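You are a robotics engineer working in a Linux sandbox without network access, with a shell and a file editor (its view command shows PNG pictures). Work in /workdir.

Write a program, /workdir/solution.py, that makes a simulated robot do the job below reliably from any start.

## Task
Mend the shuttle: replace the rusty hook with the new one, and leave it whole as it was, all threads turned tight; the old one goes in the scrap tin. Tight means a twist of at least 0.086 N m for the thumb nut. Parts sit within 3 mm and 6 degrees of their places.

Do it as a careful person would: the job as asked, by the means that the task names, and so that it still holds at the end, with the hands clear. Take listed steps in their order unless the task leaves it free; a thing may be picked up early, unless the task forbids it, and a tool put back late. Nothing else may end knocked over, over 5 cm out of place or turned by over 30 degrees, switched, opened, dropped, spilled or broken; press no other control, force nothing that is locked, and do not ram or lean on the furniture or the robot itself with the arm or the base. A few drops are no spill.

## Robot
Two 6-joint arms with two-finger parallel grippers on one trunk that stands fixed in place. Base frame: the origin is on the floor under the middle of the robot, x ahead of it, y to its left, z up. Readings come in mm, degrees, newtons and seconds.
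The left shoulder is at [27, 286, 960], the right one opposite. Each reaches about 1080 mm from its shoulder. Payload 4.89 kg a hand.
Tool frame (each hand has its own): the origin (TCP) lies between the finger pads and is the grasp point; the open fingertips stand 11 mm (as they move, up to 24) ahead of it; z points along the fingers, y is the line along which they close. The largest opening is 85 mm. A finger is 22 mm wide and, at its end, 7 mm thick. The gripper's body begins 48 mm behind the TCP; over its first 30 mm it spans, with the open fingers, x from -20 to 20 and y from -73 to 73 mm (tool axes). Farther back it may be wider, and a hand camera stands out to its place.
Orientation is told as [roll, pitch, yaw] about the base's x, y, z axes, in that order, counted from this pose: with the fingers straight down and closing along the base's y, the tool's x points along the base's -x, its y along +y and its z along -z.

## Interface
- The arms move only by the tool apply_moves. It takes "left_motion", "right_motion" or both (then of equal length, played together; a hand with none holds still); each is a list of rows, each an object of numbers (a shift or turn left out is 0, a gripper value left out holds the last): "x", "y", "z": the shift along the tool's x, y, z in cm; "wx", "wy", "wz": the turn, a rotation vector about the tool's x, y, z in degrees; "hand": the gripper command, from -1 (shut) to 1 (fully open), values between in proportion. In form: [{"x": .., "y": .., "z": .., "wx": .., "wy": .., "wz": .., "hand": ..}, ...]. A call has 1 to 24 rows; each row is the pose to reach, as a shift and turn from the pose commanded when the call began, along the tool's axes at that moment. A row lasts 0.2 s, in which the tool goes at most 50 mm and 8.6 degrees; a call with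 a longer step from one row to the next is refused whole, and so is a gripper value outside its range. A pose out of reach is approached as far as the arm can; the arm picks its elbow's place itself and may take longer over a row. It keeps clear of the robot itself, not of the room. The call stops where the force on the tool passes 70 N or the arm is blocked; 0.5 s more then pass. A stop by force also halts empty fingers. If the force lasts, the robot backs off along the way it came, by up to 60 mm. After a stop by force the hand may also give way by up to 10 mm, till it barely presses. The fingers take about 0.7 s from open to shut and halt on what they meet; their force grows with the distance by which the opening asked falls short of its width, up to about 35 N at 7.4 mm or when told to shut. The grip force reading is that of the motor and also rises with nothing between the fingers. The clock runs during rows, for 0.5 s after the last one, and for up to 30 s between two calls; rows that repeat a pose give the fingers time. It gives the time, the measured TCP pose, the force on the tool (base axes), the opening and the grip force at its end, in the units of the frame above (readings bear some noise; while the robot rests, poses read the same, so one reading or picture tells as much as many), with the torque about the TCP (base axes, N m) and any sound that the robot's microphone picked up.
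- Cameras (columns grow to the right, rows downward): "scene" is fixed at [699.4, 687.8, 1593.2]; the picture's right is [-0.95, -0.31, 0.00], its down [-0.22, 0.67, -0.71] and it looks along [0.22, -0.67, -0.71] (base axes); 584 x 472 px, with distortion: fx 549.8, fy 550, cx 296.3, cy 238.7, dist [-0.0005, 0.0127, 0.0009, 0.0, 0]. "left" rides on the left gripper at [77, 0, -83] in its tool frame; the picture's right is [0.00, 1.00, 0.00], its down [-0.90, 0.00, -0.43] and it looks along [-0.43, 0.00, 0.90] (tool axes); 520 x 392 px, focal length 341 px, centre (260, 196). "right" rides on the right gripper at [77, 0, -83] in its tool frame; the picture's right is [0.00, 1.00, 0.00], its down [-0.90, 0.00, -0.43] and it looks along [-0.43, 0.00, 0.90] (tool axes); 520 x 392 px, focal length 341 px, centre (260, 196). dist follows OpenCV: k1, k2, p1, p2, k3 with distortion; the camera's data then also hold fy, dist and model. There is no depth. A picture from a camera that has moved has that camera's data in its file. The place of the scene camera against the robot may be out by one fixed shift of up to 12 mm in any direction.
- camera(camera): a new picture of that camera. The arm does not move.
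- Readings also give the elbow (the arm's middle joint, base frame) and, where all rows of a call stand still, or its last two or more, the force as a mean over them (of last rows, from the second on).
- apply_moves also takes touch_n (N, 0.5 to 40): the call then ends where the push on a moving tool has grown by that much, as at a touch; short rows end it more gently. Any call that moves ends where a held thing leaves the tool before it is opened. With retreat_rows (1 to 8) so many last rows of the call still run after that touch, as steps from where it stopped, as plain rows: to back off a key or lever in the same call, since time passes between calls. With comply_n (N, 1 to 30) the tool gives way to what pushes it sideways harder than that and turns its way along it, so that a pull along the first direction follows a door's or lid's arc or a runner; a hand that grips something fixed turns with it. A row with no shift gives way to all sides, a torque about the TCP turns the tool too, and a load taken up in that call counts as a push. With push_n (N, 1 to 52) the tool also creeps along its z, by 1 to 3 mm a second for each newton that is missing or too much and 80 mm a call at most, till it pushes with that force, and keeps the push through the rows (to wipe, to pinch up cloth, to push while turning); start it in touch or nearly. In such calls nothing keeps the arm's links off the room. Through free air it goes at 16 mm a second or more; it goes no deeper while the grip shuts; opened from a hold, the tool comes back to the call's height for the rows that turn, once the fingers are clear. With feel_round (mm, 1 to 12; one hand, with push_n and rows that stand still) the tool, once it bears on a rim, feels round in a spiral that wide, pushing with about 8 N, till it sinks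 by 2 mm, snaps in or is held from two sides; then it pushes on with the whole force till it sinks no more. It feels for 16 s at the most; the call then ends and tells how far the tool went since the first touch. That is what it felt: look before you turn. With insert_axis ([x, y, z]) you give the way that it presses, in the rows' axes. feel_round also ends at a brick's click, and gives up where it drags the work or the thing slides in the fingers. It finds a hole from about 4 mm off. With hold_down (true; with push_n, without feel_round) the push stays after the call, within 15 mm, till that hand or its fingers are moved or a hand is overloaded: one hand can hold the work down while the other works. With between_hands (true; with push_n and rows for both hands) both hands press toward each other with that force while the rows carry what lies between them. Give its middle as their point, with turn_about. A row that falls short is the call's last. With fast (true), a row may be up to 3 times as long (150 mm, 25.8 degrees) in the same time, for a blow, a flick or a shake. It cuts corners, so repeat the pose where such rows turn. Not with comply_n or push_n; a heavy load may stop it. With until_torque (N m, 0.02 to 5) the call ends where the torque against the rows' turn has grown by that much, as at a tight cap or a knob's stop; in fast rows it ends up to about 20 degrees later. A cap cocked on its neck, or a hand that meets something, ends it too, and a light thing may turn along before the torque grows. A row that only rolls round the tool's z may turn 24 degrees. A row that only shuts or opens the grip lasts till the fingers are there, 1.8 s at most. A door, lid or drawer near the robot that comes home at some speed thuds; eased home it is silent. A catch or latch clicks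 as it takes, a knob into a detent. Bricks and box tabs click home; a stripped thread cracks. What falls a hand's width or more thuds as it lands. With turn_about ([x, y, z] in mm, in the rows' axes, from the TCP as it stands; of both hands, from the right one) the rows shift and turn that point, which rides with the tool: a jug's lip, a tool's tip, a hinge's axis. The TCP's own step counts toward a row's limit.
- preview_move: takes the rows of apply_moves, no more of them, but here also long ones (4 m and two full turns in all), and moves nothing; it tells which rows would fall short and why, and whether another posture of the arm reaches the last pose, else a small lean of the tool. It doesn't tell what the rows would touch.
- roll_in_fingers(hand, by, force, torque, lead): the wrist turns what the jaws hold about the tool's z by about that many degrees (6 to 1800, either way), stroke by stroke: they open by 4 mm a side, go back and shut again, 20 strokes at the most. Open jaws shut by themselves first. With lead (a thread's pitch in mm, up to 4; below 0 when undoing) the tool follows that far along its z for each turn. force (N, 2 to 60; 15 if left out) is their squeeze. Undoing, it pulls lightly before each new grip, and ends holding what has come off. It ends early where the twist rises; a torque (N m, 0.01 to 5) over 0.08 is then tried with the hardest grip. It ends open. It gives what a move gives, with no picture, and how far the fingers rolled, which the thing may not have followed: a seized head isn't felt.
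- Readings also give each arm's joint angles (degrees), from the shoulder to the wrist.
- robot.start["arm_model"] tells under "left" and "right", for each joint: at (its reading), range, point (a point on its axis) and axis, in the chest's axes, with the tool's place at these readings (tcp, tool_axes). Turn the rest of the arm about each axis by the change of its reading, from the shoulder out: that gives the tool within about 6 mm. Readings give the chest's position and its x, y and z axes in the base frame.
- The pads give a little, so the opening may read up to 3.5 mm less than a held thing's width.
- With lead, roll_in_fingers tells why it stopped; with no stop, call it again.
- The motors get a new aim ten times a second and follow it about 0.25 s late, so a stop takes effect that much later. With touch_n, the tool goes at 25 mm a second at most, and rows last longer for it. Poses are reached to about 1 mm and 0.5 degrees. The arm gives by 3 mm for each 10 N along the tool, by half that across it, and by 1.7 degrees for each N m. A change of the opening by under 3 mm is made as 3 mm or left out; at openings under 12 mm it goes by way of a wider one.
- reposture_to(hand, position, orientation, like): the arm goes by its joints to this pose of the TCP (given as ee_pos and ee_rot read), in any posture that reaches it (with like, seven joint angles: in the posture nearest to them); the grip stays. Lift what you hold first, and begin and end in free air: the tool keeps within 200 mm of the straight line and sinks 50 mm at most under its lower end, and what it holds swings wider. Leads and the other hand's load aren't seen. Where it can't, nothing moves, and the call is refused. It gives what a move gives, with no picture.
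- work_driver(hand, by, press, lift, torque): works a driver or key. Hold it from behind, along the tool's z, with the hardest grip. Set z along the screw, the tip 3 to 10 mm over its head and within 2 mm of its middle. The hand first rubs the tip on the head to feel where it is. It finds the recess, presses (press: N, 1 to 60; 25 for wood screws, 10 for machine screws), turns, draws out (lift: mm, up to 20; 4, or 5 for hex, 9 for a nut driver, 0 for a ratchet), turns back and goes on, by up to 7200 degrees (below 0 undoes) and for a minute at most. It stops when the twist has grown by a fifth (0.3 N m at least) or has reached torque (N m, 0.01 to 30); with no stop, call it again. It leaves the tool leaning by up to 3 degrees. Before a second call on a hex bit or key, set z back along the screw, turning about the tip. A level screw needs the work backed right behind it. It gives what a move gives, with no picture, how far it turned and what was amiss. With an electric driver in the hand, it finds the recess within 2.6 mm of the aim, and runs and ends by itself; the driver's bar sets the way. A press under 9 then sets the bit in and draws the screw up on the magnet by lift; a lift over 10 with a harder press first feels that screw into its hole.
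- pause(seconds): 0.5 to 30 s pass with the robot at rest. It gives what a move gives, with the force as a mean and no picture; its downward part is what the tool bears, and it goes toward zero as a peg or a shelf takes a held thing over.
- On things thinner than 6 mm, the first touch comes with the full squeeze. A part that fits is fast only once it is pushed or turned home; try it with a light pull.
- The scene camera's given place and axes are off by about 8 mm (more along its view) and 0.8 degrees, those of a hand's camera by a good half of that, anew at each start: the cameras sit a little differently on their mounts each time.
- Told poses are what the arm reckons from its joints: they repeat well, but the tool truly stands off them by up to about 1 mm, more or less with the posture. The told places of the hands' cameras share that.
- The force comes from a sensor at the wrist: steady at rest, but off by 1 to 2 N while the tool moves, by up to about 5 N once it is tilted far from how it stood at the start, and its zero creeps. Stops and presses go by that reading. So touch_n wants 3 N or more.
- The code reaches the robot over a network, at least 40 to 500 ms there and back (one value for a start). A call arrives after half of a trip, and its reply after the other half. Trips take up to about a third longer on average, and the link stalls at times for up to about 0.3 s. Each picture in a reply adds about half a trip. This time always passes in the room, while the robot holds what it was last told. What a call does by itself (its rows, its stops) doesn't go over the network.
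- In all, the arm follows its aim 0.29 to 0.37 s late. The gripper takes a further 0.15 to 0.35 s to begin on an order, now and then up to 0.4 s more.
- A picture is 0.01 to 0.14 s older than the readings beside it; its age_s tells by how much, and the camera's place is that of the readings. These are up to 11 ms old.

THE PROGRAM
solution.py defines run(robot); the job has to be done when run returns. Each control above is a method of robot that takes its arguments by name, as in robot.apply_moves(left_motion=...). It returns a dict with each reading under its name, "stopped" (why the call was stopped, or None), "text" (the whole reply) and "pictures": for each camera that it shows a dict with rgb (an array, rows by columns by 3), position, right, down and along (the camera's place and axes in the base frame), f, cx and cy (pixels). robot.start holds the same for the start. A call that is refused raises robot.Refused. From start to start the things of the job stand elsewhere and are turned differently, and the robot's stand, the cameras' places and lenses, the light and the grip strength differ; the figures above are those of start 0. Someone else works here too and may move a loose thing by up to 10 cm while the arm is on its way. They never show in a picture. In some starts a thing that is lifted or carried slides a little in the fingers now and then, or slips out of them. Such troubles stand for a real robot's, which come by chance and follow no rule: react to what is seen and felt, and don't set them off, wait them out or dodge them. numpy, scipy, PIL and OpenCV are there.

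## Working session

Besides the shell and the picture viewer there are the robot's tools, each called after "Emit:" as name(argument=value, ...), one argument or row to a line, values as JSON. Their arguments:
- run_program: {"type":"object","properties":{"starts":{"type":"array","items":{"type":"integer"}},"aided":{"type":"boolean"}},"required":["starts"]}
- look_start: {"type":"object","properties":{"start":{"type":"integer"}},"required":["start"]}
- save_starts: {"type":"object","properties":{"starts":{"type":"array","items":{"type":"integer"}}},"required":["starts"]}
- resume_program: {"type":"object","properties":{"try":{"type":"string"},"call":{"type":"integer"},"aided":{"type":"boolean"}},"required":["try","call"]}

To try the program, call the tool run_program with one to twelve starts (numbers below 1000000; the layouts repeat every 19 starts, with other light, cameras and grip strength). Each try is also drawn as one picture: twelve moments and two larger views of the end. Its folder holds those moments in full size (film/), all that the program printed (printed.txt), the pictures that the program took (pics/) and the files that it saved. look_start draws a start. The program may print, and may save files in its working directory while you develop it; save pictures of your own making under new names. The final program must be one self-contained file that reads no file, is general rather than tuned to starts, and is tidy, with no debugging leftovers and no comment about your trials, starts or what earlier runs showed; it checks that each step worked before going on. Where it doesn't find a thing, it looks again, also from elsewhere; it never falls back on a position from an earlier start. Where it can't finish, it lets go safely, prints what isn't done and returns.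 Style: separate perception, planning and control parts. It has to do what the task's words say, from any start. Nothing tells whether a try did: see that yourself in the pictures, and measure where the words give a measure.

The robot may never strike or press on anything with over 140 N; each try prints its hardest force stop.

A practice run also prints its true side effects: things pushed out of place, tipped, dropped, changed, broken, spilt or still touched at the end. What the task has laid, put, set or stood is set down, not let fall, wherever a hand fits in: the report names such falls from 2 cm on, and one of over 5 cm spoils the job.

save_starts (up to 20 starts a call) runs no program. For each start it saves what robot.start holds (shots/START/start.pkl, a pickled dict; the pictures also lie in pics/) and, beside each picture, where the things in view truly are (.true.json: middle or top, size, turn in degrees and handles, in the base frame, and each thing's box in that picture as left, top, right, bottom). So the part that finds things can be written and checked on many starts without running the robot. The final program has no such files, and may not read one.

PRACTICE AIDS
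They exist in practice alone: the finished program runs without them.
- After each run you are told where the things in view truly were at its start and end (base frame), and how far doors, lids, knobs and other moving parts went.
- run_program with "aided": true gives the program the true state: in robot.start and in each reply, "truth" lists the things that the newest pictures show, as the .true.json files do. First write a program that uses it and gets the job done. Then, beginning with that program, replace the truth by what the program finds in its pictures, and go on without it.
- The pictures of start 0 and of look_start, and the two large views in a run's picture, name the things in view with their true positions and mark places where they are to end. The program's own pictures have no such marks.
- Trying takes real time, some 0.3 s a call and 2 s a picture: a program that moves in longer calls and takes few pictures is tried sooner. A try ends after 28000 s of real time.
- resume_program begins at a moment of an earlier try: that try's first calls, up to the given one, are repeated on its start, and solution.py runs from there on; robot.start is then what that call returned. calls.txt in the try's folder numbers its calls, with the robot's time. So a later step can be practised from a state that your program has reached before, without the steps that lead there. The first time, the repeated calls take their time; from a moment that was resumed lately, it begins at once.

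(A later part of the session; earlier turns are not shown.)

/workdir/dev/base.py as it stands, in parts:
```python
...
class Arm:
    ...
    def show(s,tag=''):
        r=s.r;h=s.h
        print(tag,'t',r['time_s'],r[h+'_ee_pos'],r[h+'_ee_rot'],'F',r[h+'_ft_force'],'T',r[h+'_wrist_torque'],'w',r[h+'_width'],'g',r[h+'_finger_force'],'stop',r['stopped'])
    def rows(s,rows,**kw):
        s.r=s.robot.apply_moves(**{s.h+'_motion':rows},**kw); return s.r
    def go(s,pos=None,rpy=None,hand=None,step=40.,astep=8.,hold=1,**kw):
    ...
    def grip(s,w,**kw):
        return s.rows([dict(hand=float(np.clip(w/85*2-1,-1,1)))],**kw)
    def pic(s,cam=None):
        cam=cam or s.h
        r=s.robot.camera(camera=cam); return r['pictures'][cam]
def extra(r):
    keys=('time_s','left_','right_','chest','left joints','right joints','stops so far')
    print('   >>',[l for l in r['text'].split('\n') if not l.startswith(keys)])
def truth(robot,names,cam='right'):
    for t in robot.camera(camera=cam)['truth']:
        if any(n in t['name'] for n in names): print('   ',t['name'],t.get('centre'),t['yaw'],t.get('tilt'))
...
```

Emit:
resume_program(
  try="006_start0",
  call=204,
  aided=true,
)

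```text
start 0: the program ran to its end; ended at 806 s after 130 calls; force stops 0; side effects: race nut0 is still touched; picture: runs/007_start0/film.png
truly, at the start (base frame, mm): new hook middle [948.0, 235.0, 747.0], turned -19.0 degrees; shuttle cover middle [845.0, -50.0, 850.0], turned -90.0 degrees; scrap tin top [802.0, 89.0, 744.0], turned 25.0 degrees; cream sewing machine middle [914.0, -190.0, 807.0], turned -90.0 degrees
truly, at the end (base frame, mm): new hook middle [846.0, -50.0, 841.0], turned -90.0 degrees; race ring middle [845.0, -50.0, 843.0], turned -90.0 degrees; wound bobbin middle [699.0, -200.0, 746.0], turned -89.0 degrees; thumb nut middle [846.0, -12.0, 862.0], turned -93.0 degrees; thumb nut middle [700.0, -150.0, 746.0], turned -91.0 degrees; bobbin case middle [699.0, -249.0, 748.0], turned -91.0 degrees; shuttle cover middle [690.0, -351.0, 760.0], turned -90.0 degrees; rusty hook middle [802.0, 89.0, 751.0], turned -90.0 degrees; scrap tin top [802.0, 89.0, 744.0], turned 25.0 degrees; scrap tin middle [802.0, 89.0, 751.0], turned 25.0 degrees; cream sewing machine middle [915.0, -190.0, 807.0], turned -90.0 degrees
] T [0.02, -0.13, 0.01] w 18.0 g 20.4 stop stopped in row 10 (right hand): the force on the tool changed by as much as was asked; the commanded pose now lies on the row's line, as far along as the tool got
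   >> ["stopped in row 10 (right hand): the force on the tool changed by as much as was asked; the commanded pose now lies on the row's line, as far along as the tool got"]
    thumb nut [845.0, -9.0, 863.0] -92.0 1
    thumb nut [700.0, -150.0, 746.0] -91.0 0
      fine [0.  0.7 0.3] [0.0, -0.1, 90.1]
      fine [ 0.2 -0.2  0.5] [0.0, -0.1, 90.1]
      fine [ 0.3 -0.2 -0.4] [0.0, -0.1, 89.6]
off 1.2 t 791.0 [845.6, -11.3, 883.2] [-0.2, 0.4, 90.1] F [-1.0, 0.0, 1.2] T [-0.01, -0.13, -0.01] w 18.0 g 20.7 stop stopped in row 9 (right hand): the force on the tool changed by as much as was asked; the commanded pose now lies on the row's line, as far along as the tool got
   >> ["stopped in row 9 (right hand): the force on the tool changed by as much as was asked; the commanded pose now lies on the row's line, as far along as the tool got"]
    thumb nut [846.0, -10.0, 863.0] -92.0 0
    thumb nut [700.0, -150.0, 746.0] -91.0 0
      fine [ 0.1 -0.5  0.7] [0.5, 0.0, 90.1]
      fine [ 0.3 -0.5 -0.3] [0.0, -0.1, 90.1]
      fine [-0.1  0.5 -0.4] [0.0, -0.1, 90.1]
off 0.7 t 798.0 [845.8, -11.3, 883.0] [0.0, -0.1, 89.6] F [-0.5, -0.1, 0.2] T [0.04, -0.05, 0.0] w 18.0 g 20.2 stop stopped in row 7 (right hand): the force on the tool changed by as much as was asked; the commanded pose now lies on the row's line, as far along as the tool got
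   >> ["stopped in row 7 (right hand): the force on the tool changed by as much as was asked; the commanded pose now lies on the row's line, as far along as the tool got"]
    thumb nut [846.0, -10.0, 863.0] -93.0 0
    thumb nut [700.0, -150.0, 746.0] -91.0 0
      fine [-0.5  0.5  0.1] [-0.2, 0.4, 90.1]
      fine [ 0.  -0.5  0.2] [0.0, -0.1, 90.1]
      fine [ 0.  -0.5  0.2] [0.0, -0.1, 90.1]
off 0.0 t 805.4 [846.1, -12.9, 881.7] [0.0, 0.0, 89.6] F [-0.4, -1.2, -1.0] T [-0.03, -0.11, 0.01] w 18.0 g 20.4 stop stopped in row 11 (right hand): the force on the tool changed by as much as was asked; the commanded pose now lies on the row's line, as far along as the tool got
   >> ["stopped in row 11 (right hand): the force on the tool changed by as much as was asked; the commanded pose now lies on the row's line, as far along as the tool got"]
    thumb nut [846.0, -12.0, 862.0] -93.0 0
    thumb nut [700.0, -150.0, 746.0] -91.0 0
```

```bash
cd /workdir/runs/007_start0; cut -c1-150 printed.txt | sed 's/stop stopped in row/ROW/'; tail -1 calls.txt
```

```text
new t 654.3 [948.1, 234.5, 771.0] [0.2, -0.2, 0.0] F [-0.5, 0.6, -0.3] T [-0.09, -0.1, -0.02] w 24.0 g 20.4 stop None
 t 664.4 [700.3, 119.9, 771.1] [0.1, -0.3, -70.8] F [-0.3, 0.7, 0.3] T [-0.1, -0.05, 0.0] w 24.0 g 20.5 ROW 12 (left hand): the force 
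    new hook [700.0, 120.0, 747.0] -90.0 0
new t 678.9 [700.7, 119.8, 770.8] [0.0, 0.0, 90.2] F [-1.2, -0.3, 0.1] T [0.03, -0.15, 0.0] w 22.8 g 17.1 stop None
      fine [-0.2 -0.2 -0.2] [0.0, 0.0, 89.7]
      fine [-0.2 -0.2 -0.1] [0.0, 0.0, 89.7]
      fine [-0.2 -0.2  0. ] [0.0, 0.0, 90.2]
off 2.5 t 689.6 [845.6, -47.5, 890.9] [0.0, 0.0, 90.2] F [-0.6, -0.5, 1.1] T [0.07, -0.06, 0.02] w 22.8 g 17.0 ROW 7 (right hand): the
   >> ["stopped in row 7 (right hand): the force on the tool changed by as much as was asked; the commanded pose now lies on the row's line, as far al
    new hook [845.0, -47.0, 868.0] -90.0 0
      fine [-0.2  0.4 -0.2] [0.0, 0.0, 90.2]
      fine [-0.2  0.3 -0.1] [0.0, 0.0, 89.7]
      fine [ 0.2 -0.9 -0.1] [0.0, 0.0, 89.7]
off 1.8 t 696.4 [845.5, -48.3, 891.0] [0.0, 0.0, 90.2] F [-0.4, -0.3, 0.8] T [0.04, -0.05, 0.01] w 22.8 g 16.9 ROW 7 (right hand): the
   >> ["stopped in row 7 (right hand): the force on the tool changed by as much as was asked; the commanded pose now lies on the row's line, as far al
    new hook [845.0, -48.0, 868.0] -90.0 0
      fine [-0.1  0.6 -0.3] [0.0, 0.0, 90.2]
      fine [ 0.2 -0.5  0. ] [0.0, 0.0, 90.2]
      fine [0.2 0.  0.2] [0.0, 0.0, 89.7]
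off 1.2 t 702.0 [845.2, -48.8, 891.0] [0.0, 0.0, 89.7] F [-0.6, -0.5, 0.5] T [0.06, -0.07, 0.02] w 22.8 g 17.1 ROW 7 (right hand): the
   >> ["stopped in row 7 (right hand): the force on the tool changed by as much as was asked; the commanded pose now lies on the row's line, as far al
    new hook [845.0, -48.0, 868.0] -90.0 0
      fine [ 0.1  0.5 -0.2] [0.0, 0.0, 89.7]
      fine [-0.7 -0.8  0. ] [0.0, 0.0, 90.2]
      fine [0.2 0.3 0.1] [0.0, 0.0, 90.2]
off 0.7 t 710.4 [846.0, -49.9, 877.2] [-0.1, 0.0, 89.7] F [-0.3, -1.1, -0.1] T [0.02, -0.12, 0.01] w 22.8 g 17.2 ROW 16 (right hand): 
   >> ["stopped in row 16 (right hand): the force on the tool changed by as much as was asked; the commanded pose now lies on the row's line, as far a
    new hook [846.0, -50.0, 854.0] -90.0 0
      fine [ 1.2 -0.9 -0.1] [-0.1, 0.0, 90.2]
      fine [-0.4 -0.1  0. ] [-0.1, 0.0, 90.2]
      fine [-0.3 -0.2  0.1] [-0.1, 0.0, 89.7]
off 0.0 t 721.9 [846.1, -49.9, 864.7] [0.4, 0.2, 90.2] F [-0.5, 0.2, 0.6] T [-0.01, -0.11, 0.02] w 22.8 g 17.3 ROW 3 (right hand): the
   >> ["stopped in row 3 (right hand): the force on the tool changed by as much as was asked; the commanded pose now lies on the row's line, as far al
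    new hook [846.0, -50.0, 842.0] -90.0 0
    new hook [846.0, -50.0, 841.0] -90.0 0
ring t 731.3 [690.5, -1.0, 763.5] [0.0, 0.0, 90.3] F [-0.9, -0.1, 0.4] T [0.0, -0.08, -0.01] w 50.1 g 20.6 stop None
    race ring [846.0, -49.0, 911.0] -90.0 0
      fine [ 0.   0.1 -0.1] [-0.1, -0.1, 89.8]
off 2.0 t 739.4 [845.2, -48.2, 880.5] [-0.1, -0.1, 89.8] F [-0.6, -0.1, 0.7] T [0.0, -0.11, 0.0] w 50.1 g 20.9 ROW 10 (right hand): th
   >> ["stopped in row 10 (right hand): the force on the tool changed by as much as was asked; the commanded pose now lies on the row's line, as far a
    race ring [845.0, -48.0, 861.0] -91.0 0
      fine [ 0.2 -0.1  0. ] [0.0, -0.1, 89.8]
off 1.2 t 743.3 [845.5, -49.1, 879.2] [0.0, 0.0, 89.8] F [-0.8, -0.9, -0.9] T [0.04, -0.08, 0.0] w 50.1 g 21.0 ROW 10 (right hand): th
   >> ["stopped in row 10 (right hand): the force on the tool changed by as much as was asked; the commanded pose now lies on the row's line, as far a
    race ring [845.0, -49.0, 860.0] -91.0 2
      fine [ 0.2 -0.4 -0.6] [0.0, -0.1, 90.3]
      fine [-0.4  0.5  0.5] [0.0, -0.1, 90.3]
      fine [ 0.  -0.4 -0.4] [-0.2, 0.4, 89.8]
off 0.7 t 752.8 [846.2, -49.4, 862.5] [0.4, 0.1, 89.8] F [-0.6, -0.8, 0.7] T [0.07, -0.12, 0.01] w 50.1 g 20.3 ROW 21 (right hand): th
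   >> ["stopped in row 21 (right hand): the force on the tool changed by as much as was asked; the commanded pose now lies on the row's line, as far a
    race ring [846.0, -50.0, 843.0] -91.0 0
      fine [0.3 0.2 0.2] [-0.1, 0.0, 90.3]
      fine [ 0.3  0.2 -0.3] [0.0, 0.0, 89.8]
      fine [-0.6 -0.3  0.2] [0.0, 0.0, 89.8]
off 0.0 t 762.7 [845.7, -50.1, 862.3] [0.0, -0.1, 90.3] F [-0.3, -0.2, 0.8] T [0.02, -0.07, 0.0] w 50.1 g 20.5 ROW 23 (right hand): th
   >> ["stopped in row 23 (right hand): the force on the tool changed by as much as was asked; the commanded pose now lies on the row's line, as far a
    race ring [845.0, -50.0, 843.0] -90.0 0
    race ring [845.0, -50.0, 843.0] -90.0 0
nut t 772.5 [699.6, -99.7, 766.1] [-0.1, 0.3, 90.1] F [-0.8, 0.1, -0.4] T [-0.01, -0.14, 0.0] w 18.0 g 20.9 stop None
    thumb nut [845.0, -11.0, 910.0] -92.0 1
    thumb nut [700.0, -150.0, 746.0] -91.0 0
      fine [-0.1  0.7 -0.3] [0.0, -0.1, 90.1]
      fine [-0.4 -0.5 -0.1] [-0.2, 0.4, 89.6]
      fine [-0.5 -0.5 -0.1] [0.0, -0.1, 90.1]
off 2.0 t 783.9 [845.3, -9.9, 883.1] [0.0, -0.1, 90.1] F [-0.7, -0.1, 1.1] T [0.02, -0.13, 0.01] w 18.0 g 20.4 ROW 10 (right hand): th
   >> ["stopped in row 10 (right hand): the force on the tool changed by as much as was asked; the commanded pose now lies on the row's line, as far a
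    thumb nut [845.0, -9.0, 863.0] -92.0 1
    thumb nut [700.0, -150.0, 746.0] -91.0 0
      fine [0.  0.7 0.3] [0.0, -0.1, 90.1]
      fine [ 0.2 -0.2  0.5] [0.0, -0.1, 90.1]
      fine [ 0.3 -0.2 -0.4] [0.0, -0.1, 89.6]
off 1.2 t 791.0 [845.6, -11.3, 883.2] [-0.2, 0.4, 90.1] F [-1.0, 0.0, 1.2] T [-0.01, -0.13, -0.01] w 18.0 g 20.7 ROW 9 (right hand): t
   >> ["stopped in row 9 (right hand): the force on the tool changed by as much as was asked; the commanded pose now lies on the row's line, as far al
    thumb nut [846.0, -10.0, 863.0] -92.0 0
    thumb nut [700.0, -150.0, 746.0] -91.0 0
      fine [ 0.1 -0.5  0.7] [0.5, 0.0, 90.1]
      fine [ 0.3 -0.5 -0.3] [0.0, -0.1, 90.1]
      fine [-0.1  0.5 -0.4] [0.0, -0.1, 90.1]
off 0.7 t 798.0 [845.8, -11.3, 883.0] [0.0, -0.1, 89.6] F [-0.5, -0.1, 0.2] T [0.04, -0.05, 0.0] w 18.0 g 20.2 ROW 7 (right hand): the
   >> ["stopped in row 7 (right hand): the force on the tool changed by as much as was asked; the commanded pose now lies on the row's line, as far al
    thumb nut [846.0, -10.0, 863.0] -93.0 0
    thumb nut [700.0, -150.0, 746.0] -91.0 0
      fine [-0.5  0.5  0.1] [-0.2, 0.4, 90.1]
      fine [ 0.  -0.5  0.2] [0.0, -0.1, 90.1]
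      fine [ 0.  -0.5  0.2] [0.0, -0.1, 90.1]
off 0.0 t 805.4 [846.1, -12.9, 881.7] [0.0, 0.0, 89.6] F [-0.4, -1.2, -1.0] T [-0.03, -0.11, 0.01] w 18.0 g 20.4 ROW 11 (right hand): 
   >> ["stopped in row 11 (right hand): the force on the tool changed by as much as was asked; the commanded pose now lies on the row's line, as far a
    thumb nut [846.0, -12.0, 862.0] -93.0 0
    thumb nut [700.0, -150.0, 746.0] -91.0 0
334 805.5 s camera
```

```bash
cd /workdir; cat dev/base.py > solution.py; cat >> solution.py <<'EOF'
def run(robot):
    R=Arm(robot,'right'); L=Arm(robot,'left')
    O=[0,0,90]
    R.go([750,-100,960],O)
    def step(**k):
        r=R.rows([k]); print(k,r['right_ee_pos'],r['right_ee_rot'],r['right_joint angles'])
    for ax in ('x','y'):
        for s in (1,-1):
            for i in range(6): step(**{ax:0.02*s})
    for s in (1,-1):
        for i in range(5): step(wz=0.15*s)
    print('repeat')
    for i in range(3):
        step(z=-2.); step(z=2.)
    step(); step()
    for w in (85,50,20):
        R.grip(w); L.r=R.r; L.grip(w); R.r=L.r; R.pic(); L.pic()
EOF
```

```text
(no output)
```

Emit:
run_program(
  starts=[1,2,3,4],
  aided=true,
)

```text
start 1: the program ran to its end; ended at 66 s after 55 calls; force stops 0; side effects: none; picture: runs/008_start1/film.png
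truly, at the start (base frame, mm): new hook middle [730.0, 64.0, 747.0], turned -103.0 degrees; shuttle cover middle [695.0, -50.0, 850.0], turned -90.0 degrees; scrap tin top [646.0, 283.0, 744.0], turned -102.0 degrees; cream sewing machine middle [764.0, -190.0, 807.0], turned -90.0 degrees; scrap tin middle [646.0, 283.0, 751.0], turned -102.0 degrees
truly, at the end (base frame, mm): new hook middle [730.0, 64.0, 747.0], turned -103.0 degrees; shuttle cover middle [695.0, -50.0, 850.0], turned -90.0 degrees; scrap tin top [646.0, 283.0, 744.0], turned -102.0 degrees; cream sewing machine middle [764.0, -190.0, 807.0], turned -90.0 degrees; scrap tin middle [646.0, 283.0, 751.0], turned -102.0 degrees
60.6] [-0.1, -0.1, 89.9] [14.7, 38.7, 0.0, 64.5, 103.3, 89.9, -75.2]
{'y': 0.02} [749.0, -99.8, 960.5] [-0.1, -0.1, 89.9] [14.7, 38.7, 0.0, 64.5, 103.3, 89.9, -75.2]
{'y': -0.02} [749.0, -99.8, 960.5] [-0.1, -0.1, 89.9] [14.7, 38.7, 0.0, 64.5, 103.3, 89.9, -75.2]
{'y': -0.02} [749.0, -99.8, 960.5] [-0.1, -0.1, 89.9] [14.7, 38.7, 0.0, 64.5, 103.3, 89.9, -75.2]
{'y': -0.02} [749.0, -99.8, 960.5] [-0.1, -0.1, 89.9] [14.7, 38.7, 0.0, 64.5, 103.3, 89.9, -75.2]
{'y': -0.02} [749.9, -99.4, 960.4] [-0.1, -0.1, 89.9] [14.8, 38.8, 0.0, 64.2, 103.1, 89.9, -75.2]
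{'y': -0.02} [749.9, -99.5, 960.5] [-0.1, -0.1, 89.9] [14.7, 38.8, 0.0, 64.2, 103.2, 89.9, -75.2]
{'y': -0.02} [749.9, -99.5, 960.4] [-0.1, -0.1, 89.9] [14.7, 38.8, 0.0, 64.2, 103.2, 89.9, -75.2]
{'wz': 0.15} [749.9, -99.5, 960.5] [-0.1, -0.1, 89.9] [14.8, 38.8, 0.0, 64.2, 103.2, 89.9, -75.2]
{'wz': 0.15} [749.9, -99.5, 960.5] [-0.1, -0.1, 89.9] [14.7, 38.8, 0.0, 64.2, 103.2, 89.9, -75.2]
{'wz': 0.15} [749.9, -99.4, 960.5] [-0.1, -0.1, 89.4] [14.8, 38.8, 0.0, 64.2, 103.2, 89.9, -74.7]
{'wz': 0.15} [749.9, -99.4, 960.5] [-0.1, -0.1, 89.4] [14.8, 38.8, 0.0, 64.2, 103.2, 89.9, -74.7]
{'wz': 0.15} [749.9, -99.4, 960.5] [-0.1, -0.1, 89.4] [14.8, 38.8, 0.0, 64.2, 103.2, 89.9, -74.7]
{'wz': -0.15} [749.9, -99.4, 960.5] [-0.1, -0.1, 89.4] [14.8, 38.8, 0.0, 64.2, 103.2, 89.9, -74.7]
{'wz': -0.15} [749.9, -99.4, 960.5] [-0.1, -0.1, 89.4] [14.8, 38.8, 0.0, 64.2, 103.2, 89.9, -74.7]
{'wz': -0.15} [749.9, -99.4, 960.5] [-0.1, -0.1, 89.4] [14.8, 38.8, 0.0, 64.2, 103.2, 89.9, -74.7]
{'wz': -0.15} [749.9, -99.4, 960.5] [-0.1, -0.1, 89.9] [14.8, 38.8, 0.0, 64.2, 103.2, 89.9, -75.2]
{'wz': -0.15} [749.9, -99.4, 960.5] [-0.1, -0.1, 89.9] [14.8, 38.8, 0.0, 64.2, 103.2, 89.9, -75.2]
repeat
{'z': -2.0} [749.7, -99.7, 980.3] [-0.1, -0.1, 89.9] [14.8, 38.2, 0.0, 62.4, 100.7, 89.9, -75.2]
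{'z': 2.0} [749.9, -99.4, 960.5] [0.0, -0.1, 89.9] [14.8, 38.8, 0.0, 64.2, 103.1, 89.9, -75.1]
{'z': -2.0} [749.7, -99.6, 980.3] [-0.1, -0.1, 89.9] [14.8, 38.2, 0.0, 62.4, 100.7, 89.9, -75.2]
{'z': 2.0} [749.7, -99.3, 960.6] [-0.1, -0.1, 89.9] [14.8, 38.8, 0.0, 64.2, 103.1, 89.9, -75.1]
{'z': -2.0} [750.1, -99.8, 980.1] [-0.1, -0.1, 89.9] [14.7, 38.2, 0.0, 62.3, 100.7, 89.9, -75.2]
{'z': 2.0} [750.6, -99.6, 960.4] [-0.1, -0.1, 89.9] [14.7, 38.9, 0.0, 64.1, 103.1, 89.9, -75.2]
{} [750.5, -99.6, 960.4] [-0.1, -0.1, 89.9] [14.7, 38.9, 0.0, 64.2, 103.2, 89.9, -75.2]
{} [750.5, -99.6, 960.4] [-0.1, -0.1, 89.9] [14.7, 38.9, 0.0, 64.2, 103.2, 89.9, -75.2]

start 2: the program ran to its end; ended at 53 s after 55 calls; force stops 0; side effects: none; picture: runs/008_start2/film.png
truly, at the start (base frame, mm): new hook middle [773.0, -26.0, 747.0], turned 97.0 degrees; shuttle cover middle [695.0, -150.0, 850.0], turned -90.0 degrees; scrap tin top [756.0, 125.0, 744.0], turned -99.0 degrees; cream sewing machine middle [764.0, -290.0, 807.0], turned -90.0 degrees; scrap tin middle [756.0, 125.0, 751.0], turned -99.0 degrees
truly, at the end (base frame, mm): new hook middle [773.0, -26.0, 747.0], turned 97.0 degrees; shuttle cover middle [695.0, -150.0, 850.0], turned -90.0 degrees; scrap tin top [756.0, 125.0, 744.0], turned -99.0 degrees; cream sewing machine middle [764.0, -290.0, 807.0], turned -90.0 degrees; scrap tin middle [756.0, 125.0, 751.0], turned -99.0 degrees; leaflet middle [1066.0, 176.0, 873.0], turned -92.0 degrees
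.0, 959.5] [-0.1, 0.0, 90.0] [14.7, 38.8, 0.0, 64.5, 103.4, 90.0, -75.3]
{'y': 0.02} [749.6, -100.0, 959.5] [-0.1, 0.0, 90.0] [14.7, 38.8, 0.0, 64.5, 103.4, 90.0, -75.3]
{'y': -0.02} [749.6, -100.0, 959.5] [-0.1, 0.0, 90.0] [14.7, 38.8, 0.0, 64.5, 103.4, 90.0, -75.3]
{'y': -0.02} [749.6, -100.0, 959.5] [-0.1, 0.0, 90.0] [14.7, 38.8, 0.0, 64.5, 103.4, 90.0, -75.3]
{'y': -0.02} [749.6, -100.0, 959.5] [-0.1, 0.0, 90.0] [14.7, 38.8, 0.0, 64.5, 103.4, 90.0, -75.3]
{'y': -0.02} [749.6, -100.0, 959.5] [-0.1, 0.0, 90.0] [14.7, 38.8, 0.0, 64.5, 103.4, 90.0, -75.3]
{'y': -0.02} [749.6, -100.0, 959.5] [-0.1, 0.0, 90.0] [14.7, 38.8, 0.0, 64.5, 103.4, 90.0, -75.3]
{'y': -0.02} [749.6, -100.0, 959.5] [-0.1, 0.0, 90.0] [14.7, 38.8, 0.0, 64.5, 103.4, 90.0, -75.3]
{'wz': 0.15} [749.6, -100.0, 959.5] [-0.1, 0.0, 90.0] [14.7, 38.8, 0.0, 64.5, 103.4, 90.0, -75.3]
{'wz': 0.15} [749.6, -100.0, 959.5] [-0.1, 0.0, 90.0] [14.7, 38.8, 0.0, 64.5, 103.4, 90.0, -75.3]
{'wz': 0.15} [749.6, -100.0, 959.5] [-0.1, 0.0, 89.5] [14.7, 38.8, 0.0, 64.5, 103.4, 90.0, -74.8]
{'wz': 0.15} [749.6, -100.0, 959.5] [-0.1, 0.0, 89.5] [14.7, 38.8, 0.0, 64.5, 103.4, 90.0, -74.8]
{'wz': 0.15} [749.6, -100.0, 959.5] [-0.1, 0.0, 89.5] [14.7, 38.8, 0.0, 64.5, 103.4, 90.0, -74.8]
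{'wz': -0.15} [749.6, -100.0, 959.5] [-0.1, 0.0, 89.5] [14.7, 38.8, 0.0, 64.5, 103.4, 90.0, -74.8]
{'wz': -0.15} [749.6, -100.0, 959.5] [-0.1, 0.0, 89.5] [14.7, 38.8, 0.0, 64.5, 103.4, 90.0, -74.8]
{'wz': -0.15} [749.6, -100.0, 959.5] [-0.1, 0.0, 89.5] [14.7, 38.8, 0.0, 64.5, 103.4, 90.0, -74.8]
{'wz': -0.15} [749.6, -100.0, 959.6] [-0.1, 0.0, 90.0] [14.7, 38.8, 0.0, 64.5, 103.4, 90.0, -75.3]
{'wz': -0.15} [749.6, -100.0, 959.5] [-0.1, 0.0, 90.0] [14.7, 38.8, 0.0, 64.5, 103.4, 90.0, -75.3]
repeat
{'z': -2.0} [749.7, -100.0, 979.6] [-0.1, 0.0, 90.0] [14.7, 38.2, 0.0, 62.5, 100.8, 90.0, -75.3]
{'z': 2.0} [750.1, -100.0, 959.7] [-0.1, 0.0, 90.0] [14.7, 38.8, 0.0, 64.4, 103.3, 90.0, -75.3]
{'z': -2.0} [749.5, -100.0, 979.5] [-0.1, 0.0, 90.0] [14.7, 38.2, 0.0, 62.5, 100.8, 90.0, -75.3]
{'z': 2.0} [749.9, -99.7, 959.5] [-0.1, 0.0, 90.0] [14.8, 38.9, 0.0, 64.3, 103.3, 90.0, -75.3]
{'z': -2.0} [749.6, -99.6, 979.7] [-0.1, 0.0, 90.0] [14.8, 38.2, 0.0, 62.5, 100.8, 90.0, -75.3]
{'z': 2.0} [749.6, -99.6, 960.5] [-0.1, 0.0, 90.0] [14.8, 38.8, 0.0, 64.3, 103.3, 90.0, -75.3]
{} [749.5, -99.6, 960.5] [-0.1, 0.0, 90.0] [14.8, 38.8, 0.0, 64.4, 103.3, 90.0, -75.3]
{} [749.5, -99.6, 960.5] [-0.1, 0.0, 90.0] [14.8, 38.8, 0.0, 64.4, 103.3, 90.0, -75.3]

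start 3: the program ran to its end; ended at 60 s after 55 calls; force stops 0; side effects: none; picture: runs/008_start3/film.png
truly, at the start (base frame, mm): new hook middle [822.0, 38.0, 747.0], turned -49.0 degrees; shuttle cover middle [745.0, -100.0, 850.0], turned -90.0 degrees; scrap tin top [758.0, 170.0, 744.0], turned -110.0 degrees; scrap tin middle [758.0, 170.0, 751.0], turned -110.0 degrees
truly, at the end (base frame, mm): new hook middle [822.0, 38.0, 747.0], turned -49.0 degrees; shuttle cover middle [745.0, -100.0, 850.0], turned -90.0 degrees; scrap tin top [758.0, 170.0, 744.0], turned -110.0 degrees; cream sewing machine middle [814.0, -240.0, 807.0], turned -90.0 degrees; scrap tin middle [758.0, 170.0, 751.0], turned -110.0 degrees
': 0.02} [749.0, -100.5, 960.2] [0.2, 0.2, 90.0] [14.7, 38.9, 0.0, 64.1, 102.7, 90.1, -75.3]
{'y': 0.02} [749.0, -100.5, 960.2] [0.2, 0.2, 90.0] [14.7, 38.9, 0.0, 64.1, 102.7, 90.1, -75.3]
{'y': -0.02} [748.9, -100.5, 960.2] [0.2, 0.2, 90.0] [14.7, 38.9, 0.0, 64.1, 102.7, 90.1, -75.3]
{'y': -0.02} [749.0, -100.5, 960.2] [0.2, 0.2, 90.0] [14.7, 38.9, 0.0, 64.1, 102.7, 90.1, -75.3]
{'y': -0.02} [748.9, -100.5, 960.2] [0.2, 0.2, 90.0] [14.7, 38.9, 0.0, 64.1, 102.7, 90.1, -75.3]
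{'y': -0.02} [749.9, -100.3, 960.1] [0.2, 0.2, 90.0] [14.8, 39.0, 0.0, 63.8, 102.6, 90.1, -75.3]
{'y': -0.02} [749.9, -100.3, 960.2] [0.2, 0.2, 90.0] [14.8, 39.0, 0.0, 63.9, 102.6, 90.1, -75.3]
{'y': -0.02} [749.9, -100.3, 960.2] [0.2, 0.2, 90.0] [14.8, 39.0, 0.0, 63.9, 102.6, 90.1, -75.3]
{'wz': 0.15} [749.9, -100.3, 960.2] [0.2, 0.2, 90.0] [14.8, 39.0, 0.0, 63.9, 102.6, 90.1, -75.3]
{'wz': 0.15} [749.9, -100.3, 960.2] [0.2, 0.2, 89.6] [14.8, 39.0, 0.0, 63.9, 102.6, 90.1, -74.8]
{'wz': 0.15} [749.9, -100.3, 960.2] [0.2, 0.2, 89.5] [14.8, 39.0, 0.0, 63.9, 102.6, 90.1, -74.8]
{'wz': 0.15} [749.9, -100.3, 960.2] [0.2, 0.2, 89.5] [14.8, 39.0, 0.0, 63.9, 102.6, 90.1, -74.8]
{'wz': 0.15} [749.9, -100.3, 960.2] [0.2, 0.2, 89.5] [14.8, 39.0, 0.0, 63.9, 102.6, 90.1, -74.8]
{'wz': -0.15} [749.9, -100.3, 960.2] [0.2, 0.2, 89.5] [14.8, 39.0, 0.0, 63.9, 102.6, 90.1, -74.8]
{'wz': -0.15} [749.9, -100.3, 960.2] [0.2, 0.2, 89.5] [14.8, 39.0, 0.0, 63.9, 102.6, 90.1, -74.8]
{'wz': -0.15} [749.9, -100.3, 960.2] [0.2, 0.2, 89.5] [14.8, 39.0, 0.0, 63.9, 102.6, 90.1, -74.8]
{'wz': -0.15} [749.9, -100.3, 960.2] [0.2, 0.2, 89.5] [14.8, 39.0, 0.0, 63.9, 102.6, 90.1, -74.8]
{'wz': -0.15} [749.9, -100.2, 960.2] [0.2, 0.2, 90.0] [14.8, 39.0, 0.0, 63.9, 102.6, 90.1, -75.3]
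repeat
{'z': -2.0} [749.8, -100.3, 979.9] [0.2, 0.2, 90.0] [14.8, 38.4, 0.0, 62.0, 100.2, 90.1, -75.3]
{'z': 2.0} [749.8, -100.3, 960.2] [0.3, 0.2, 90.0] [14.8, 39.0, 0.0, 63.8, 102.5, 90.1, -75.3]
{'z': -2.0} [750.0, -100.2, 980.1] [0.2, 0.2, 90.0] [14.8, 38.4, 0.0, 62.0, 100.2, 90.1, -75.3]
{'z': 2.0} [750.2, -100.0, 960.4] [0.3, 0.2, 90.0] [14.8, 39.0, 0.0, 63.8, 102.6, 90.1, -75.3]
{'z': -2.0} [750.1, -100.2, 980.5] [0.2, 0.2, 90.0] [14.8, 38.4, 0.0, 61.9, 100.1, 90.1, -75.3]
{'z': 2.0} [749.9, -100.2, 960.0] [0.3, 0.2, 90.0] [14.8, 39.1, 0.0, 63.8, 102.6, 90.1, -75.3]
{} [749.9, -100.2, 960.2] [0.2, 0.2, 90.0] [14.8, 39.0, 0.0, 63.9, 102.6, 90.1, -75.3]
{} [750.0, -100.1, 960.2] [0.2, 0.2, 90.0] [14.8, 39.0, 0.0, 63.9, 102.6, 90.1, -75.3]

start 4: the program ran to its end; ended at 62 s after 55 calls; force stops 0; side effects: none; picture: runs/008_start4/film.png
truly, at the start (base frame, mm): new hook middle [971.0, -2.0, 747.0], turned 103.0 degrees; shuttle cover middle [845.0, -150.0, 850.0], turned -90.0 degrees; scrap tin top [832.0, 191.0, 744.0], turned -99.0 degrees
truly, at the end (base frame, mm): new hook middle [971.0, -2.0, 747.0], turned 103.0 degrees; shuttle cover middle [845.0, -150.0, 850.0], turned -90.0 degrees; scrap tin top [832.0, 191.0, 744.0], turned -99.0 degrees; cream sewing machine middle [914.0, -290.0, 807.0], turned -90.0 degrees; scrap tin middle [832.0, 191.0, 751.0], turned -99.0 degrees
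.02} [749.2, -100.4, 960.1] [0.3, -0.1, 90.1] [14.7, 38.9, 0.0, 64.1, 102.8, 89.9, -75.4]
{'y': 0.02} [749.2, -100.4, 960.1] [0.3, -0.1, 90.1] [14.7, 38.9, 0.0, 64.1, 102.8, 89.9, -75.4]
{'y': -0.02} [749.2, -100.3, 960.1] [0.3, -0.1, 90.1] [14.7, 38.9, 0.0, 64.1, 102.8, 89.9, -75.4]
{'y': -0.02} [749.2, -100.3, 960.1] [0.3, -0.1, 90.1] [14.7, 38.9, 0.0, 64.1, 102.8, 89.9, -75.4]
{'y': -0.02} [749.6, -99.8, 960.2] [0.3, 0.0, 90.1] [14.7, 39.0, 0.0, 63.9, 102.6, 89.9, -75.3]
{'y': -0.02} [749.6, -99.9, 960.4] [0.3, -0.1, 90.1] [14.7, 39.0, 0.0, 64.0, 102.7, 89.9, -75.4]
{'y': -0.02} [749.6, -99.9, 960.3] [0.3, -0.1, 90.1] [14.7, 39.0, 0.0, 64.0, 102.7, 89.9, -75.4]
{'y': -0.02} [749.6, -99.9, 960.3] [0.3, -0.1, 90.1] [14.7, 39.0, 0.0, 64.0, 102.7, 89.9, -75.4]
{'wz': 0.15} [749.6, -99.9, 960.4] [0.3, -0.1, 90.1] [14.7, 39.0, 0.0, 64.0, 102.7, 89.9, -75.4]
{'wz': 0.15} [749.5, -99.9, 960.3] [0.3, -0.1, 89.6] [14.7, 39.0, 0.0, 64.0, 102.7, 89.9, -74.9]
{'wz': 0.15} [749.5, -99.9, 960.3] [0.3, -0.1, 89.6] [14.7, 39.0, 0.0, 64.0, 102.7, 89.9, -74.9]
{'wz': 0.15} [749.5, -99.9, 960.4] [0.3, -0.1, 89.6] [14.7, 39.0, 0.0, 64.0, 102.7, 89.9, -74.9]
{'wz': 0.15} [749.5, -99.9, 960.3] [0.3, -0.1, 89.6] [14.7, 39.0, 0.0, 64.0, 102.7, 89.9, -74.9]
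{'wz': -0.15} [749.5, -99.9, 960.3] [0.3, -0.1, 89.6] [14.7, 39.0, 0.0, 64.0, 102.7, 89.9, -74.9]
{'wz': -0.15} [749.5, -99.9, 960.4] [0.3, -0.1, 89.6] [14.7, 39.0, 0.0, 64.0, 102.7, 89.9, -74.9]
{'wz': -0.15} [749.5, -99.9, 960.3] [0.3, -0.1, 89.6] [14.7, 39.0, 0.0, 64.0, 102.7, 89.9, -74.9]
{'wz': -0.15} [749.5, -99.9, 960.4] [0.3, -0.1, 89.6] [14.7, 39.0, 0.0, 64.0, 102.7, 89.9, -74.9]
{'wz': -0.15} [749.5, -99.9, 960.3] [0.3, -0.1, 90.1] [14.7, 39.0, 0.0, 64.0, 102.7, 89.9, -75.4]
repeat
{'z': -2.0} [750.0, -99.9, 980.5] [0.2, -0.1, 90.1] [14.7, 38.4, 0.0, 62.0, 100.1, 89.9, -75.4]
{'z': 2.0} [749.6, -99.9, 960.7] [0.3, 0.0, 90.1] [14.7, 39.0, 0.0, 63.9, 102.5, 89.9, -75.4]
{'z': -2.0} [749.7, -99.9, 980.6] [0.2, -0.1, 90.1] [14.7, 38.3, 0.0, 62.0, 100.1, 89.9, -75.4]
{'z': 2.0} [749.9, -100.1, 960.7] [0.3, 0.0, 90.1] [14.7, 39.0, 0.0, 63.8, 102.5, 89.9, -75.4]
{'z': -2.0} [750.0, -99.9, 980.5] [0.2, -0.1, 90.1] [14.7, 38.4, 0.0, 61.9, 100.1, 89.9, -75.4]
{'z': 2.0} [749.7, -100.1, 960.5] [0.3, 0.0, 90.1] [14.7, 39.0, 0.0, 63.8, 102.5, 89.9, -75.4]
{} [749.7, -100.1, 960.7] [0.3, -0.1, 90.1] [14.7, 39.0, 0.0, 63.9, 102.6, 89.9, -75.4]
{} [749.7, -100.1, 960.7] [0.3, -0.1, 90.1] [14.7, 39.0, 0.0, 63.9, 102.6, 89.9, -75.4]
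```

```bash
cd /workdir/runs/; ls -lt --full-time | head -6; cat 008_start1/printed.txt
```

```text
total 40
drwxr-xr-x 4 agent agent 4096 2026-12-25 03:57:41.126133026 +0000 008_start1
drwxr-xr-x 4 agent agent 4096 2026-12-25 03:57:40.110132977 +0000 008_start3
drwxr-xr-x 4 agent agent 4096 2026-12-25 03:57:38.638132907 +0000 008_start4
drwxr-xr-x 4 agent agent 4096 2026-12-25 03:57:36.434132801 +0000 008_start2
drwxr-xr-x 4 agent agent 4096 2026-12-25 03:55:38.562127166 +0000 007_start0
{'x': 0.02} [750.0, -99.4, 960.5] [-0.1, -0.1, 89.9] [14.7, 38.8, 0.0, 64.2, 103.2, 89.9, -75.2]
{'x': 0.02} [750.5, -100.5, 960.6] [-0.1, -0.1, 89.9] [14.7, 38.9, 0.0, 64.2, 103.2, 89.9, -75.2]
{'x': 0.02} [750.5, -100.5, 960.6] [-0.1, -0.1, 89.9] [14.7, 38.9, 0.0, 64.2, 103.2, 89.9, -75.2]
{'x': 0.02} [750.5, -100.5, 960.6] [-0.1, -0.1, 89.9] [14.7, 38.9, 0.0, 64.2, 103.2, 89.9, -75.2]
{'x': 0.02} [750.5, -100.5, 960.6] [-0.1, -0.1, 89.9] [14.7, 38.9, 0.0, 64.2, 103.2, 89.9, -75.2]
{'x': 0.02} [750.5, -100.5, 960.6] [-0.1, -0.1, 89.9] [14.7, 38.9, 0.0, 64.2, 103.2, 89.9, -75.2]
{'x': -0.02} [750.5, -100.5, 960.6] [-0.1, -0.1, 89.9] [14.7, 38.9, 0.0, 64.2, 103.2, 89.9, -75.2]
{'x': -0.02} [750.5, -100.5, 960.6] [-0.1, -0.1, 89.9] [14.7, 38.9, 0.0, 64.2, 103.2, 89.9, -75.2]
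{'x': -0.02} [750.5, -100.5, 960.6] [-0.1, -0.1, 89.9] [14.7, 38.9, 0.0, 64.2, 103.2, 89.9, -75.2]
{'x': -0.02} [750.5, -100.5, 960.6] [-0.1, -0.1, 89.9] [14.7, 38.9, 0.0, 64.2, 103.2, 89.9, -75.2]
{'x': -0.02} [750.5, -100.5, 960.6] [-0.1, -0.1, 89.9] [14.7, 38.9, 0.0, 64.2, 103.2, 89.9, -75.2]
{'x': -0.02} [749.9, -99.5, 960.3] [-0.1, -0.1, 89.9] [14.8, 38.8, 0.0, 64.2, 103.2, 89.9, -75.2]
{'y': 0.02} [749.9, -99.5, 960.3] [-0.1, -0.1, 89.9] [14.7, 38.8, 0.0, 64.2, 103.2, 89.9, -75.2]
{'y': 0.02} [749.9, -99.5, 960.3] [-0.1, -0.1, 89.9] [14.7, 38.8, 0.0, 64.2, 103.2, 89.9, -75.2]
{'y': 0.02} [749.9, -99.5, 960.3] [-0.1, -0.1, 89.9] [14.7, 38.8, 0.0, 64.2, 103.2, 89.9, -75.2]
{'y': 0.02} [749.9, -99.5, 960.3] [-0.1, -0.1, 89.9] [14.7, 38.8, 0.0, 64.2, 103.2, 89.9, -75.2]
{'y': 0.02} [749.0, -99.8, 960.6] [-0.1, -0.1, 89.9] [14.7, 38.7, 0.0, 64.5, 103.3, 89.9, -75.2]
{'y': 0.02} [749.0, -99.8, 960.5] [-0.1, -0.1, 89.9] [14.7, 38.7, 0.0, 64.5, 103.3, 89.9, -75.2]
{'y': -0.02} [749.0, -99.8, 960.5] [-0.1, -0.1, 89.9] [14.7, 38.7, 0.0, 64.5, 103.3, 89.9, -75.2]
{'y': -0.02} [749.0, -99.8, 960.5] [-0.1, -0.1, 89.9] [14.7, 38.7, 0.0, 64.5, 103.3, 89.9, -75.2]
{'y': -0.02} [749.0, -99.8, 960.5] [-0.1, -0.1, 89.9] [14.7, 38.7, 0.0, 64.5, 103.3, 89.9, -75.2]
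{'y': -0.02} [749.9, -99.4, 960.4] [-0.1, -0.1, 89.9] [14.8, 38.8, 0.0, 64.2, 103.1, 89.9, -75.2]
{'y': -0.02} [749.9, -99.5, 960.5] [-0.1, -0.1, 89.9] [14.7, 38.8, 0.0, 64.2, 103.2, 89.9, -75.2]
{'y': -0.02} [749.9, -99.5, 960.4] [-0.1, -0.1, 89.9] [14.7, 38.8, 0.0, 64.2, 103.2, 89.9, -75.2]
{'wz': 0.15} [749.9, -99.5, 960.5] [-0.1, -0.1, 89.9] [14.8, 38.8, 0.0, 64.2, 103.2, 89.9, -75.2]
{'wz': 0.15} [749.9, -99.5, 960.5] [-0.1, -0.1, 89.9] [14.7, 38.8, 0.0, 64.2, 103.2, 89.9, -75.2]
{'wz': 0.15} [749.9, -99.4, 960.5] [-0.1, -0.1, 89.4] [14.8, 38.8, 0.0, 64.2, 103.2, 89.9, -74.7]
{'wz': 0.15} [749.9, -99.4, 960.5] [-0.1, -0.1, 89.4] [14.8, 38.8, 0.0, 64.2, 103.2, 89.9, -74.7]
{'wz': 0.15} [749.9, -99.4, 960.5] [-0.1, -0.1, 89.4] [14.8, 38.8, 0.0, 64.2, 103.2, 89.9, -74.7]
{'wz': -0.15} [749.9, -99.4, 960.5] [-0.1, -0.1, 89.4] [14.8, 38.8, 0.0, 64.2, 103.2, 89.9, -74.7]
{'wz': -0.15} [749.9, -99.4, 960.5] [-0.1, -0.1, 89.4] [14.8, 38.8, 0.0, 64.2, 103.2, 89.9, -74.7]
{'wz': -0.15} [749.9, -99.4, 960.5] [-0.1, -0.1, 89.4] [14.8, 38.8, 0.0, 64.2, 103.2, 89.9, -74.7]
{'wz': -0.15} [749.9, -99.4, 960.5] [-0.1, -0.1, 89.9] [14.8, 38.8, 0.0, 64.2, 103.2, 89.9, -75.2]
{'wz': -0.15} [749.9, -99.4, 960.5] [-0.1, -0.1, 89.9] [14.8, 38.8, 0.0, 64.2, 103.2, 89.9, -75.2]
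repeat
{'z': -2.0} [749.7, -99.7, 980.3] [-0.1, -0.1, 89.9] [14.8, 38.2, 0.0, 62.4, 100.7, 89.9, -75.2]
{'z': 2.0} [749.9, -99.4, 960.5] [0.0, -0.1, 89.9] [14.8, 38.8, 0.0, 64.2, 103.1, 89.9, -75.1]
{'z': -2.0} [749.7, -99.6, 980.3] [-0.1, -0.1, 89.9] [14.8, 38.2, 0.0, 62.4, 100.7, 89.9, -75.2]
{'z': 2.0} [749.7, -99.3, 960.6] [-0.1, -0.1, 89.9] [14.8, 38.8, 0.0, 64.2, 103.1, 89.9, -75.1]
{'z': -2.0} [750.1, -99.8, 980.1] [-0.1, -0.1, 89.9] [14.7, 38.2, 0.0, 62.3, 100.7, 89.9, -75.2]
{'z': 2.0} [750.6, -99.6, 960.4] [-0.1, -0.1, 89.9] [14.7, 38.9, 0.0, 64.1, 103.1, 89.9, -75.2]
{} [750.5, -99.6, 960.4] [-0.1, -0.1, 89.9] [14.7, 38.9, 0.0, 64.2, 103.2, 89.9, -75.2]
{} [750.5, -99.6, 960.4] [-0.1, -0.1, 89.9] [14.7, 38.9, 0.0, 64.2, 103.2, 89.9, -75.2]
```

```bash
cd /workdir; cat > dev/logit.py <<'EOF'
import builtins
_f=open('log.txt','w')
def print(*a,**k):
    builtins.print(*a,file=_f,flush=True)
EOF
python3 - <<'EOF'
s=open('/workdir/dev/base.py').read()
s=s.replace("'stop',r['stopped'])","'stop',(r['stopped'] or '')[:60])")
s=s.replace("if not l.startswith(keys)])","if not l.startswith(keys) and 'changed by as much' not in l])")
open('/workdir/dev/base.py','w').write(s)
EOF
cat dev/logit.py dev/base.py > solution.py; cat >> solution.py <<'EOF'
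def run(robot):
    R=Arm(robot,'right'); L=Arm(robot,'left')
    O=[0,0,90]
    def feel(push=8,wide=3):
        R.rows([{}]*2,push_n=push,feel_round=wide); R.show('feel'); extra(R.r)
    R.grip(0)
    R.go([845.7,-12+2,886],O); R.go([845.7,-10,884],O)
    feel(); truth(robot,['nut'])
    for k in range(4):
        R.r=robot.roll_in_fingers(hand='right',by=1800,force=20,lead=0.8,torque=0.12); R.show('roll'); extra(R.r); truth(robot,['nut'])
        if R.r['stopped']: break
    R.pic()
    R.go([845.7,-12,930]); R.go(rpy=O)
    R.go([700,-150,930],O,hand=30/85*2-1); R.go([700,-150,790],O); R.go([700,-150,766],O,step=10); R.grip(0); R.show('nut')
    R.go([700,-150,930],O); R.go([845.7,-88,930],O); R.go([845.7,-88,886],O)
    R.rows([{}]*12,push_n=5,comply_n=1); R.show('push'); extra(R.r); truth(robot,['nut'])
    R.rows([{}]*12,push_n=5,comply_n=1); R.show('push'); extra(R.r); truth(robot,['nut'])
    R.rows([{'wz':-20.*i} for i in range(1,4)],push_n=3,comply_n=1); R.show('back'); extra(R.r); truth(robot,['nut'])
    R.rows([{'wz':20.*i} for i in range(1,14)],push_n=3,comply_n=1,until_torque=0.05); R.show('fwd'); extra(R.r); truth(robot,['nut'])
    print(R.r['text'])
EOF
```

```text
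(no output)
```

Emit:
resume_program(
  try="007_start0",
  call=334,
  aided=true,
)

```text
start 0: the program ran to its end; ended at 1003 s after 29 calls; force stops 0; side effects: race nut1 is still touched; picture: runs/009_start0/film.png
truly, at the start (base frame, mm): new hook middle [948.0, 235.0, 747.0], turned -19.0 degrees; shuttle cover middle [845.0, -50.0, 850.0], turned -90.0 degrees; scrap tin top [802.0, 89.0, 744.0], turned 25.0 degrees; cream sewing machine middle [914.0, -190.0, 807.0], turned -90.0 degrees
truly, at the end (base frame, mm): new hook middle [846.0, -50.0, 841.0], turned -90.0 degrees; race ring middle [845.0, -50.0, 843.0], turned -90.0 degrees; wound bobbin middle [699.0, -200.0, 746.0], turned -89.0 degrees; thumb nut middle [846.0, -12.0, 853.0], turned -114.0 degrees; thumb nut middle [846.0, -88.0, 857.0], turned 5.0 degrees; bobbin case middle [699.0, -249.0, 748.0], turned -91.0 degrees; shuttle cover middle [690.0, -351.0, 760.0], turned -90.0 degrees; rusty hook middle [802.0, 89.0, 751.0], turned -90.0 degrees; scrap tin top [802.0, 89.0, 744.0], turned 25.0 degrees; cream sewing machine middle [915.0, -190.0, 807.0], turned -90.0 degrees; scrap tin middle [802.0, 89.0, 751.0], turned 25.0 degrees
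```

```bash
cd /workdir/runs/009_start0; cat log.txt; tail -1 calls.txt
```

```text
feel t 817.7 [846.9, -13.4, 877.5] [0.1, -0.4, 90.1] F [-0.3, 0.2, 1.0] T [0.01, -0.13, 0.03] w 18.0 g 34.6 stop stopped in row 2 (right hand): it sank and bears again, or i
   >> ['the right tool went since the first touch: [1.4, -3.9, -5.4]', 'stopped in row 2 (right hand): it sank and bears again, or is held from two sides; the commanded pose is now the measured one']
    thumb nut [846.0, -12.0, 858.0] -93.0 0
    thumb nut [700.0, -150.0, 746.0] -91.0 0
roll t 883.4 [846.2, -12.3, 875.0] [0.6, 0.5, -129.6] F [-0.7, -0.1, 0.0] T [0.03, -0.09, 0.02] w 27.6 g 0.1 stop 
   >> ['fingers rolled: 1120.0', 'strokes: 7']
    thumb nut [846.0, -12.0, 855.0] -136.0 0
    thumb nut [700.0, -150.0, 746.0] -91.0 0
roll t 945.9 [846.2, -12.2, 873.4] [0.4, 0.3, -129.5] F [-0.6, -0.2, -0.5] T [0.02, -0.1, 0.0] w 26.7 g 0.1 stop 
   >> ['fingers rolled: 900.0', 'strokes: 6']
    thumb nut [846.0, -12.0, 853.0] 30.0 0
    thumb nut [700.0, -150.0, 746.0] -91.0 0
roll t 972.3 [846.0, -12.1, 873.8] [0.2, -0.6, -45.3] F [-0.7, -0.1, -0.5] T [0.03, -0.08, 0.03] w 26.1 g 0.1 stop the twist at the wrist rose to the torque asked for
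   >> ['fingers rolled: 140.0', 'strokes: 3', 'stopped: the twist at the wrist rose to the torque asked for']
    thumb nut [846.0, -12.0, 853.0] -114.0 0
    thumb nut [700.0, -150.0, 746.0] -91.0 0
nut t 985.1 [700.4, -149.6, 765.8] [0.2, 0.0, 89.8] F [-0.7, 0.1, -0.2] T [-0.01, -0.09, 0.02] w 18.0 g 34.7 stop 
push t 993.2 [846.0, -88.1, 877.7] [0.1, 0.0, 90.3] F [1.4, 0.2, 4.7] T [0.09, -0.07, 0.03] w 18.0 g 34.4 stop 
   >> []
    thumb nut [846.0, -12.0, 853.0] -114.0 0
    thumb nut [846.0, -88.0, 858.0] -91.0 0
push t 996.4 [846.0, -88.1, 877.7] [0.1, 0.0, 90.3] F [1.7, 0.6, 3.3] T [0.05, -0.1, 0.02] w 18.0 g 35.0 stop 
   >> []
    thumb nut [846.0, -12.0, 853.0] -114.0 0
    thumb nut [846.0, -88.0, 858.0] -91.0 0
back t 997.8 [845.7, -88.3, 876.6] [0.1, 0.0, 150.1] F [-1.1, -1.1, 2.2] T [0.08, -0.09, 0.01] w 17.1 g 34.7 stop 
   >> []
    thumb nut [846.0, -12.0, 853.0] -114.0 0
    thumb nut [846.0, -88.0, 858.0] -89.0 0
fwd t 1003.3 [846.1, -88.4, 875.9] [-0.1, 0.0, -109.9] F [0.3, -0.6, 2.3] T [0.06, -0.02, 0.02] w 16.8 g 34.8 stop 
   >> []
    thumb nut [846.0, -12.0, 853.0] -114.0 0
    thumb nut [846.0, -88.0, 857.0] 5.0 0
time_s: 1003.3
left_ee_pos: [600.1, 299.6, 1001.5]
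left_ee_rot: [0.4, 0.2, -0.5]
left_ft_force: [0.0, 0.6, -0.3]
left_wrist_torque: [-0.07, -0.01, -0.03]
left_width: 39.9
left_finger_force: 0.0
left_joint angles: [-1.3, 9.5, 0.0, 100.7, 110.1, 90.4, -1.7]
left_elbow: [129.7, 415.1, 1379.1]
right_ee_pos: [846.1, -88.4, 875.9]
right_ee_rot: [-0.1, 0.0, -109.9]
right_ft_force: [0.3, -0.6, 2.3]
right_wrist_torque: [0.06, -0.02, 0.02]
right_width: 16.8
right_finger_force: 34.8
right_joint angles: [13.8, 57.2, 0.0, 43.4, 100.6, 89.9, 123.7]
right_elbow: [405.2, -327.9, 1190.0]
right joints allow a turn about the tool's z of: [50.0, -290.0]
chest position: [-0.0, 0.3, 959.9]
chest axes: [[1.0, 0.0, 0.0001], [0.0, 1.0, -0.0001], [-0.0001, 0.0001, 1.0]]
stops so far: 1, the hardest at 70 N
363 1003.4 s camera
```

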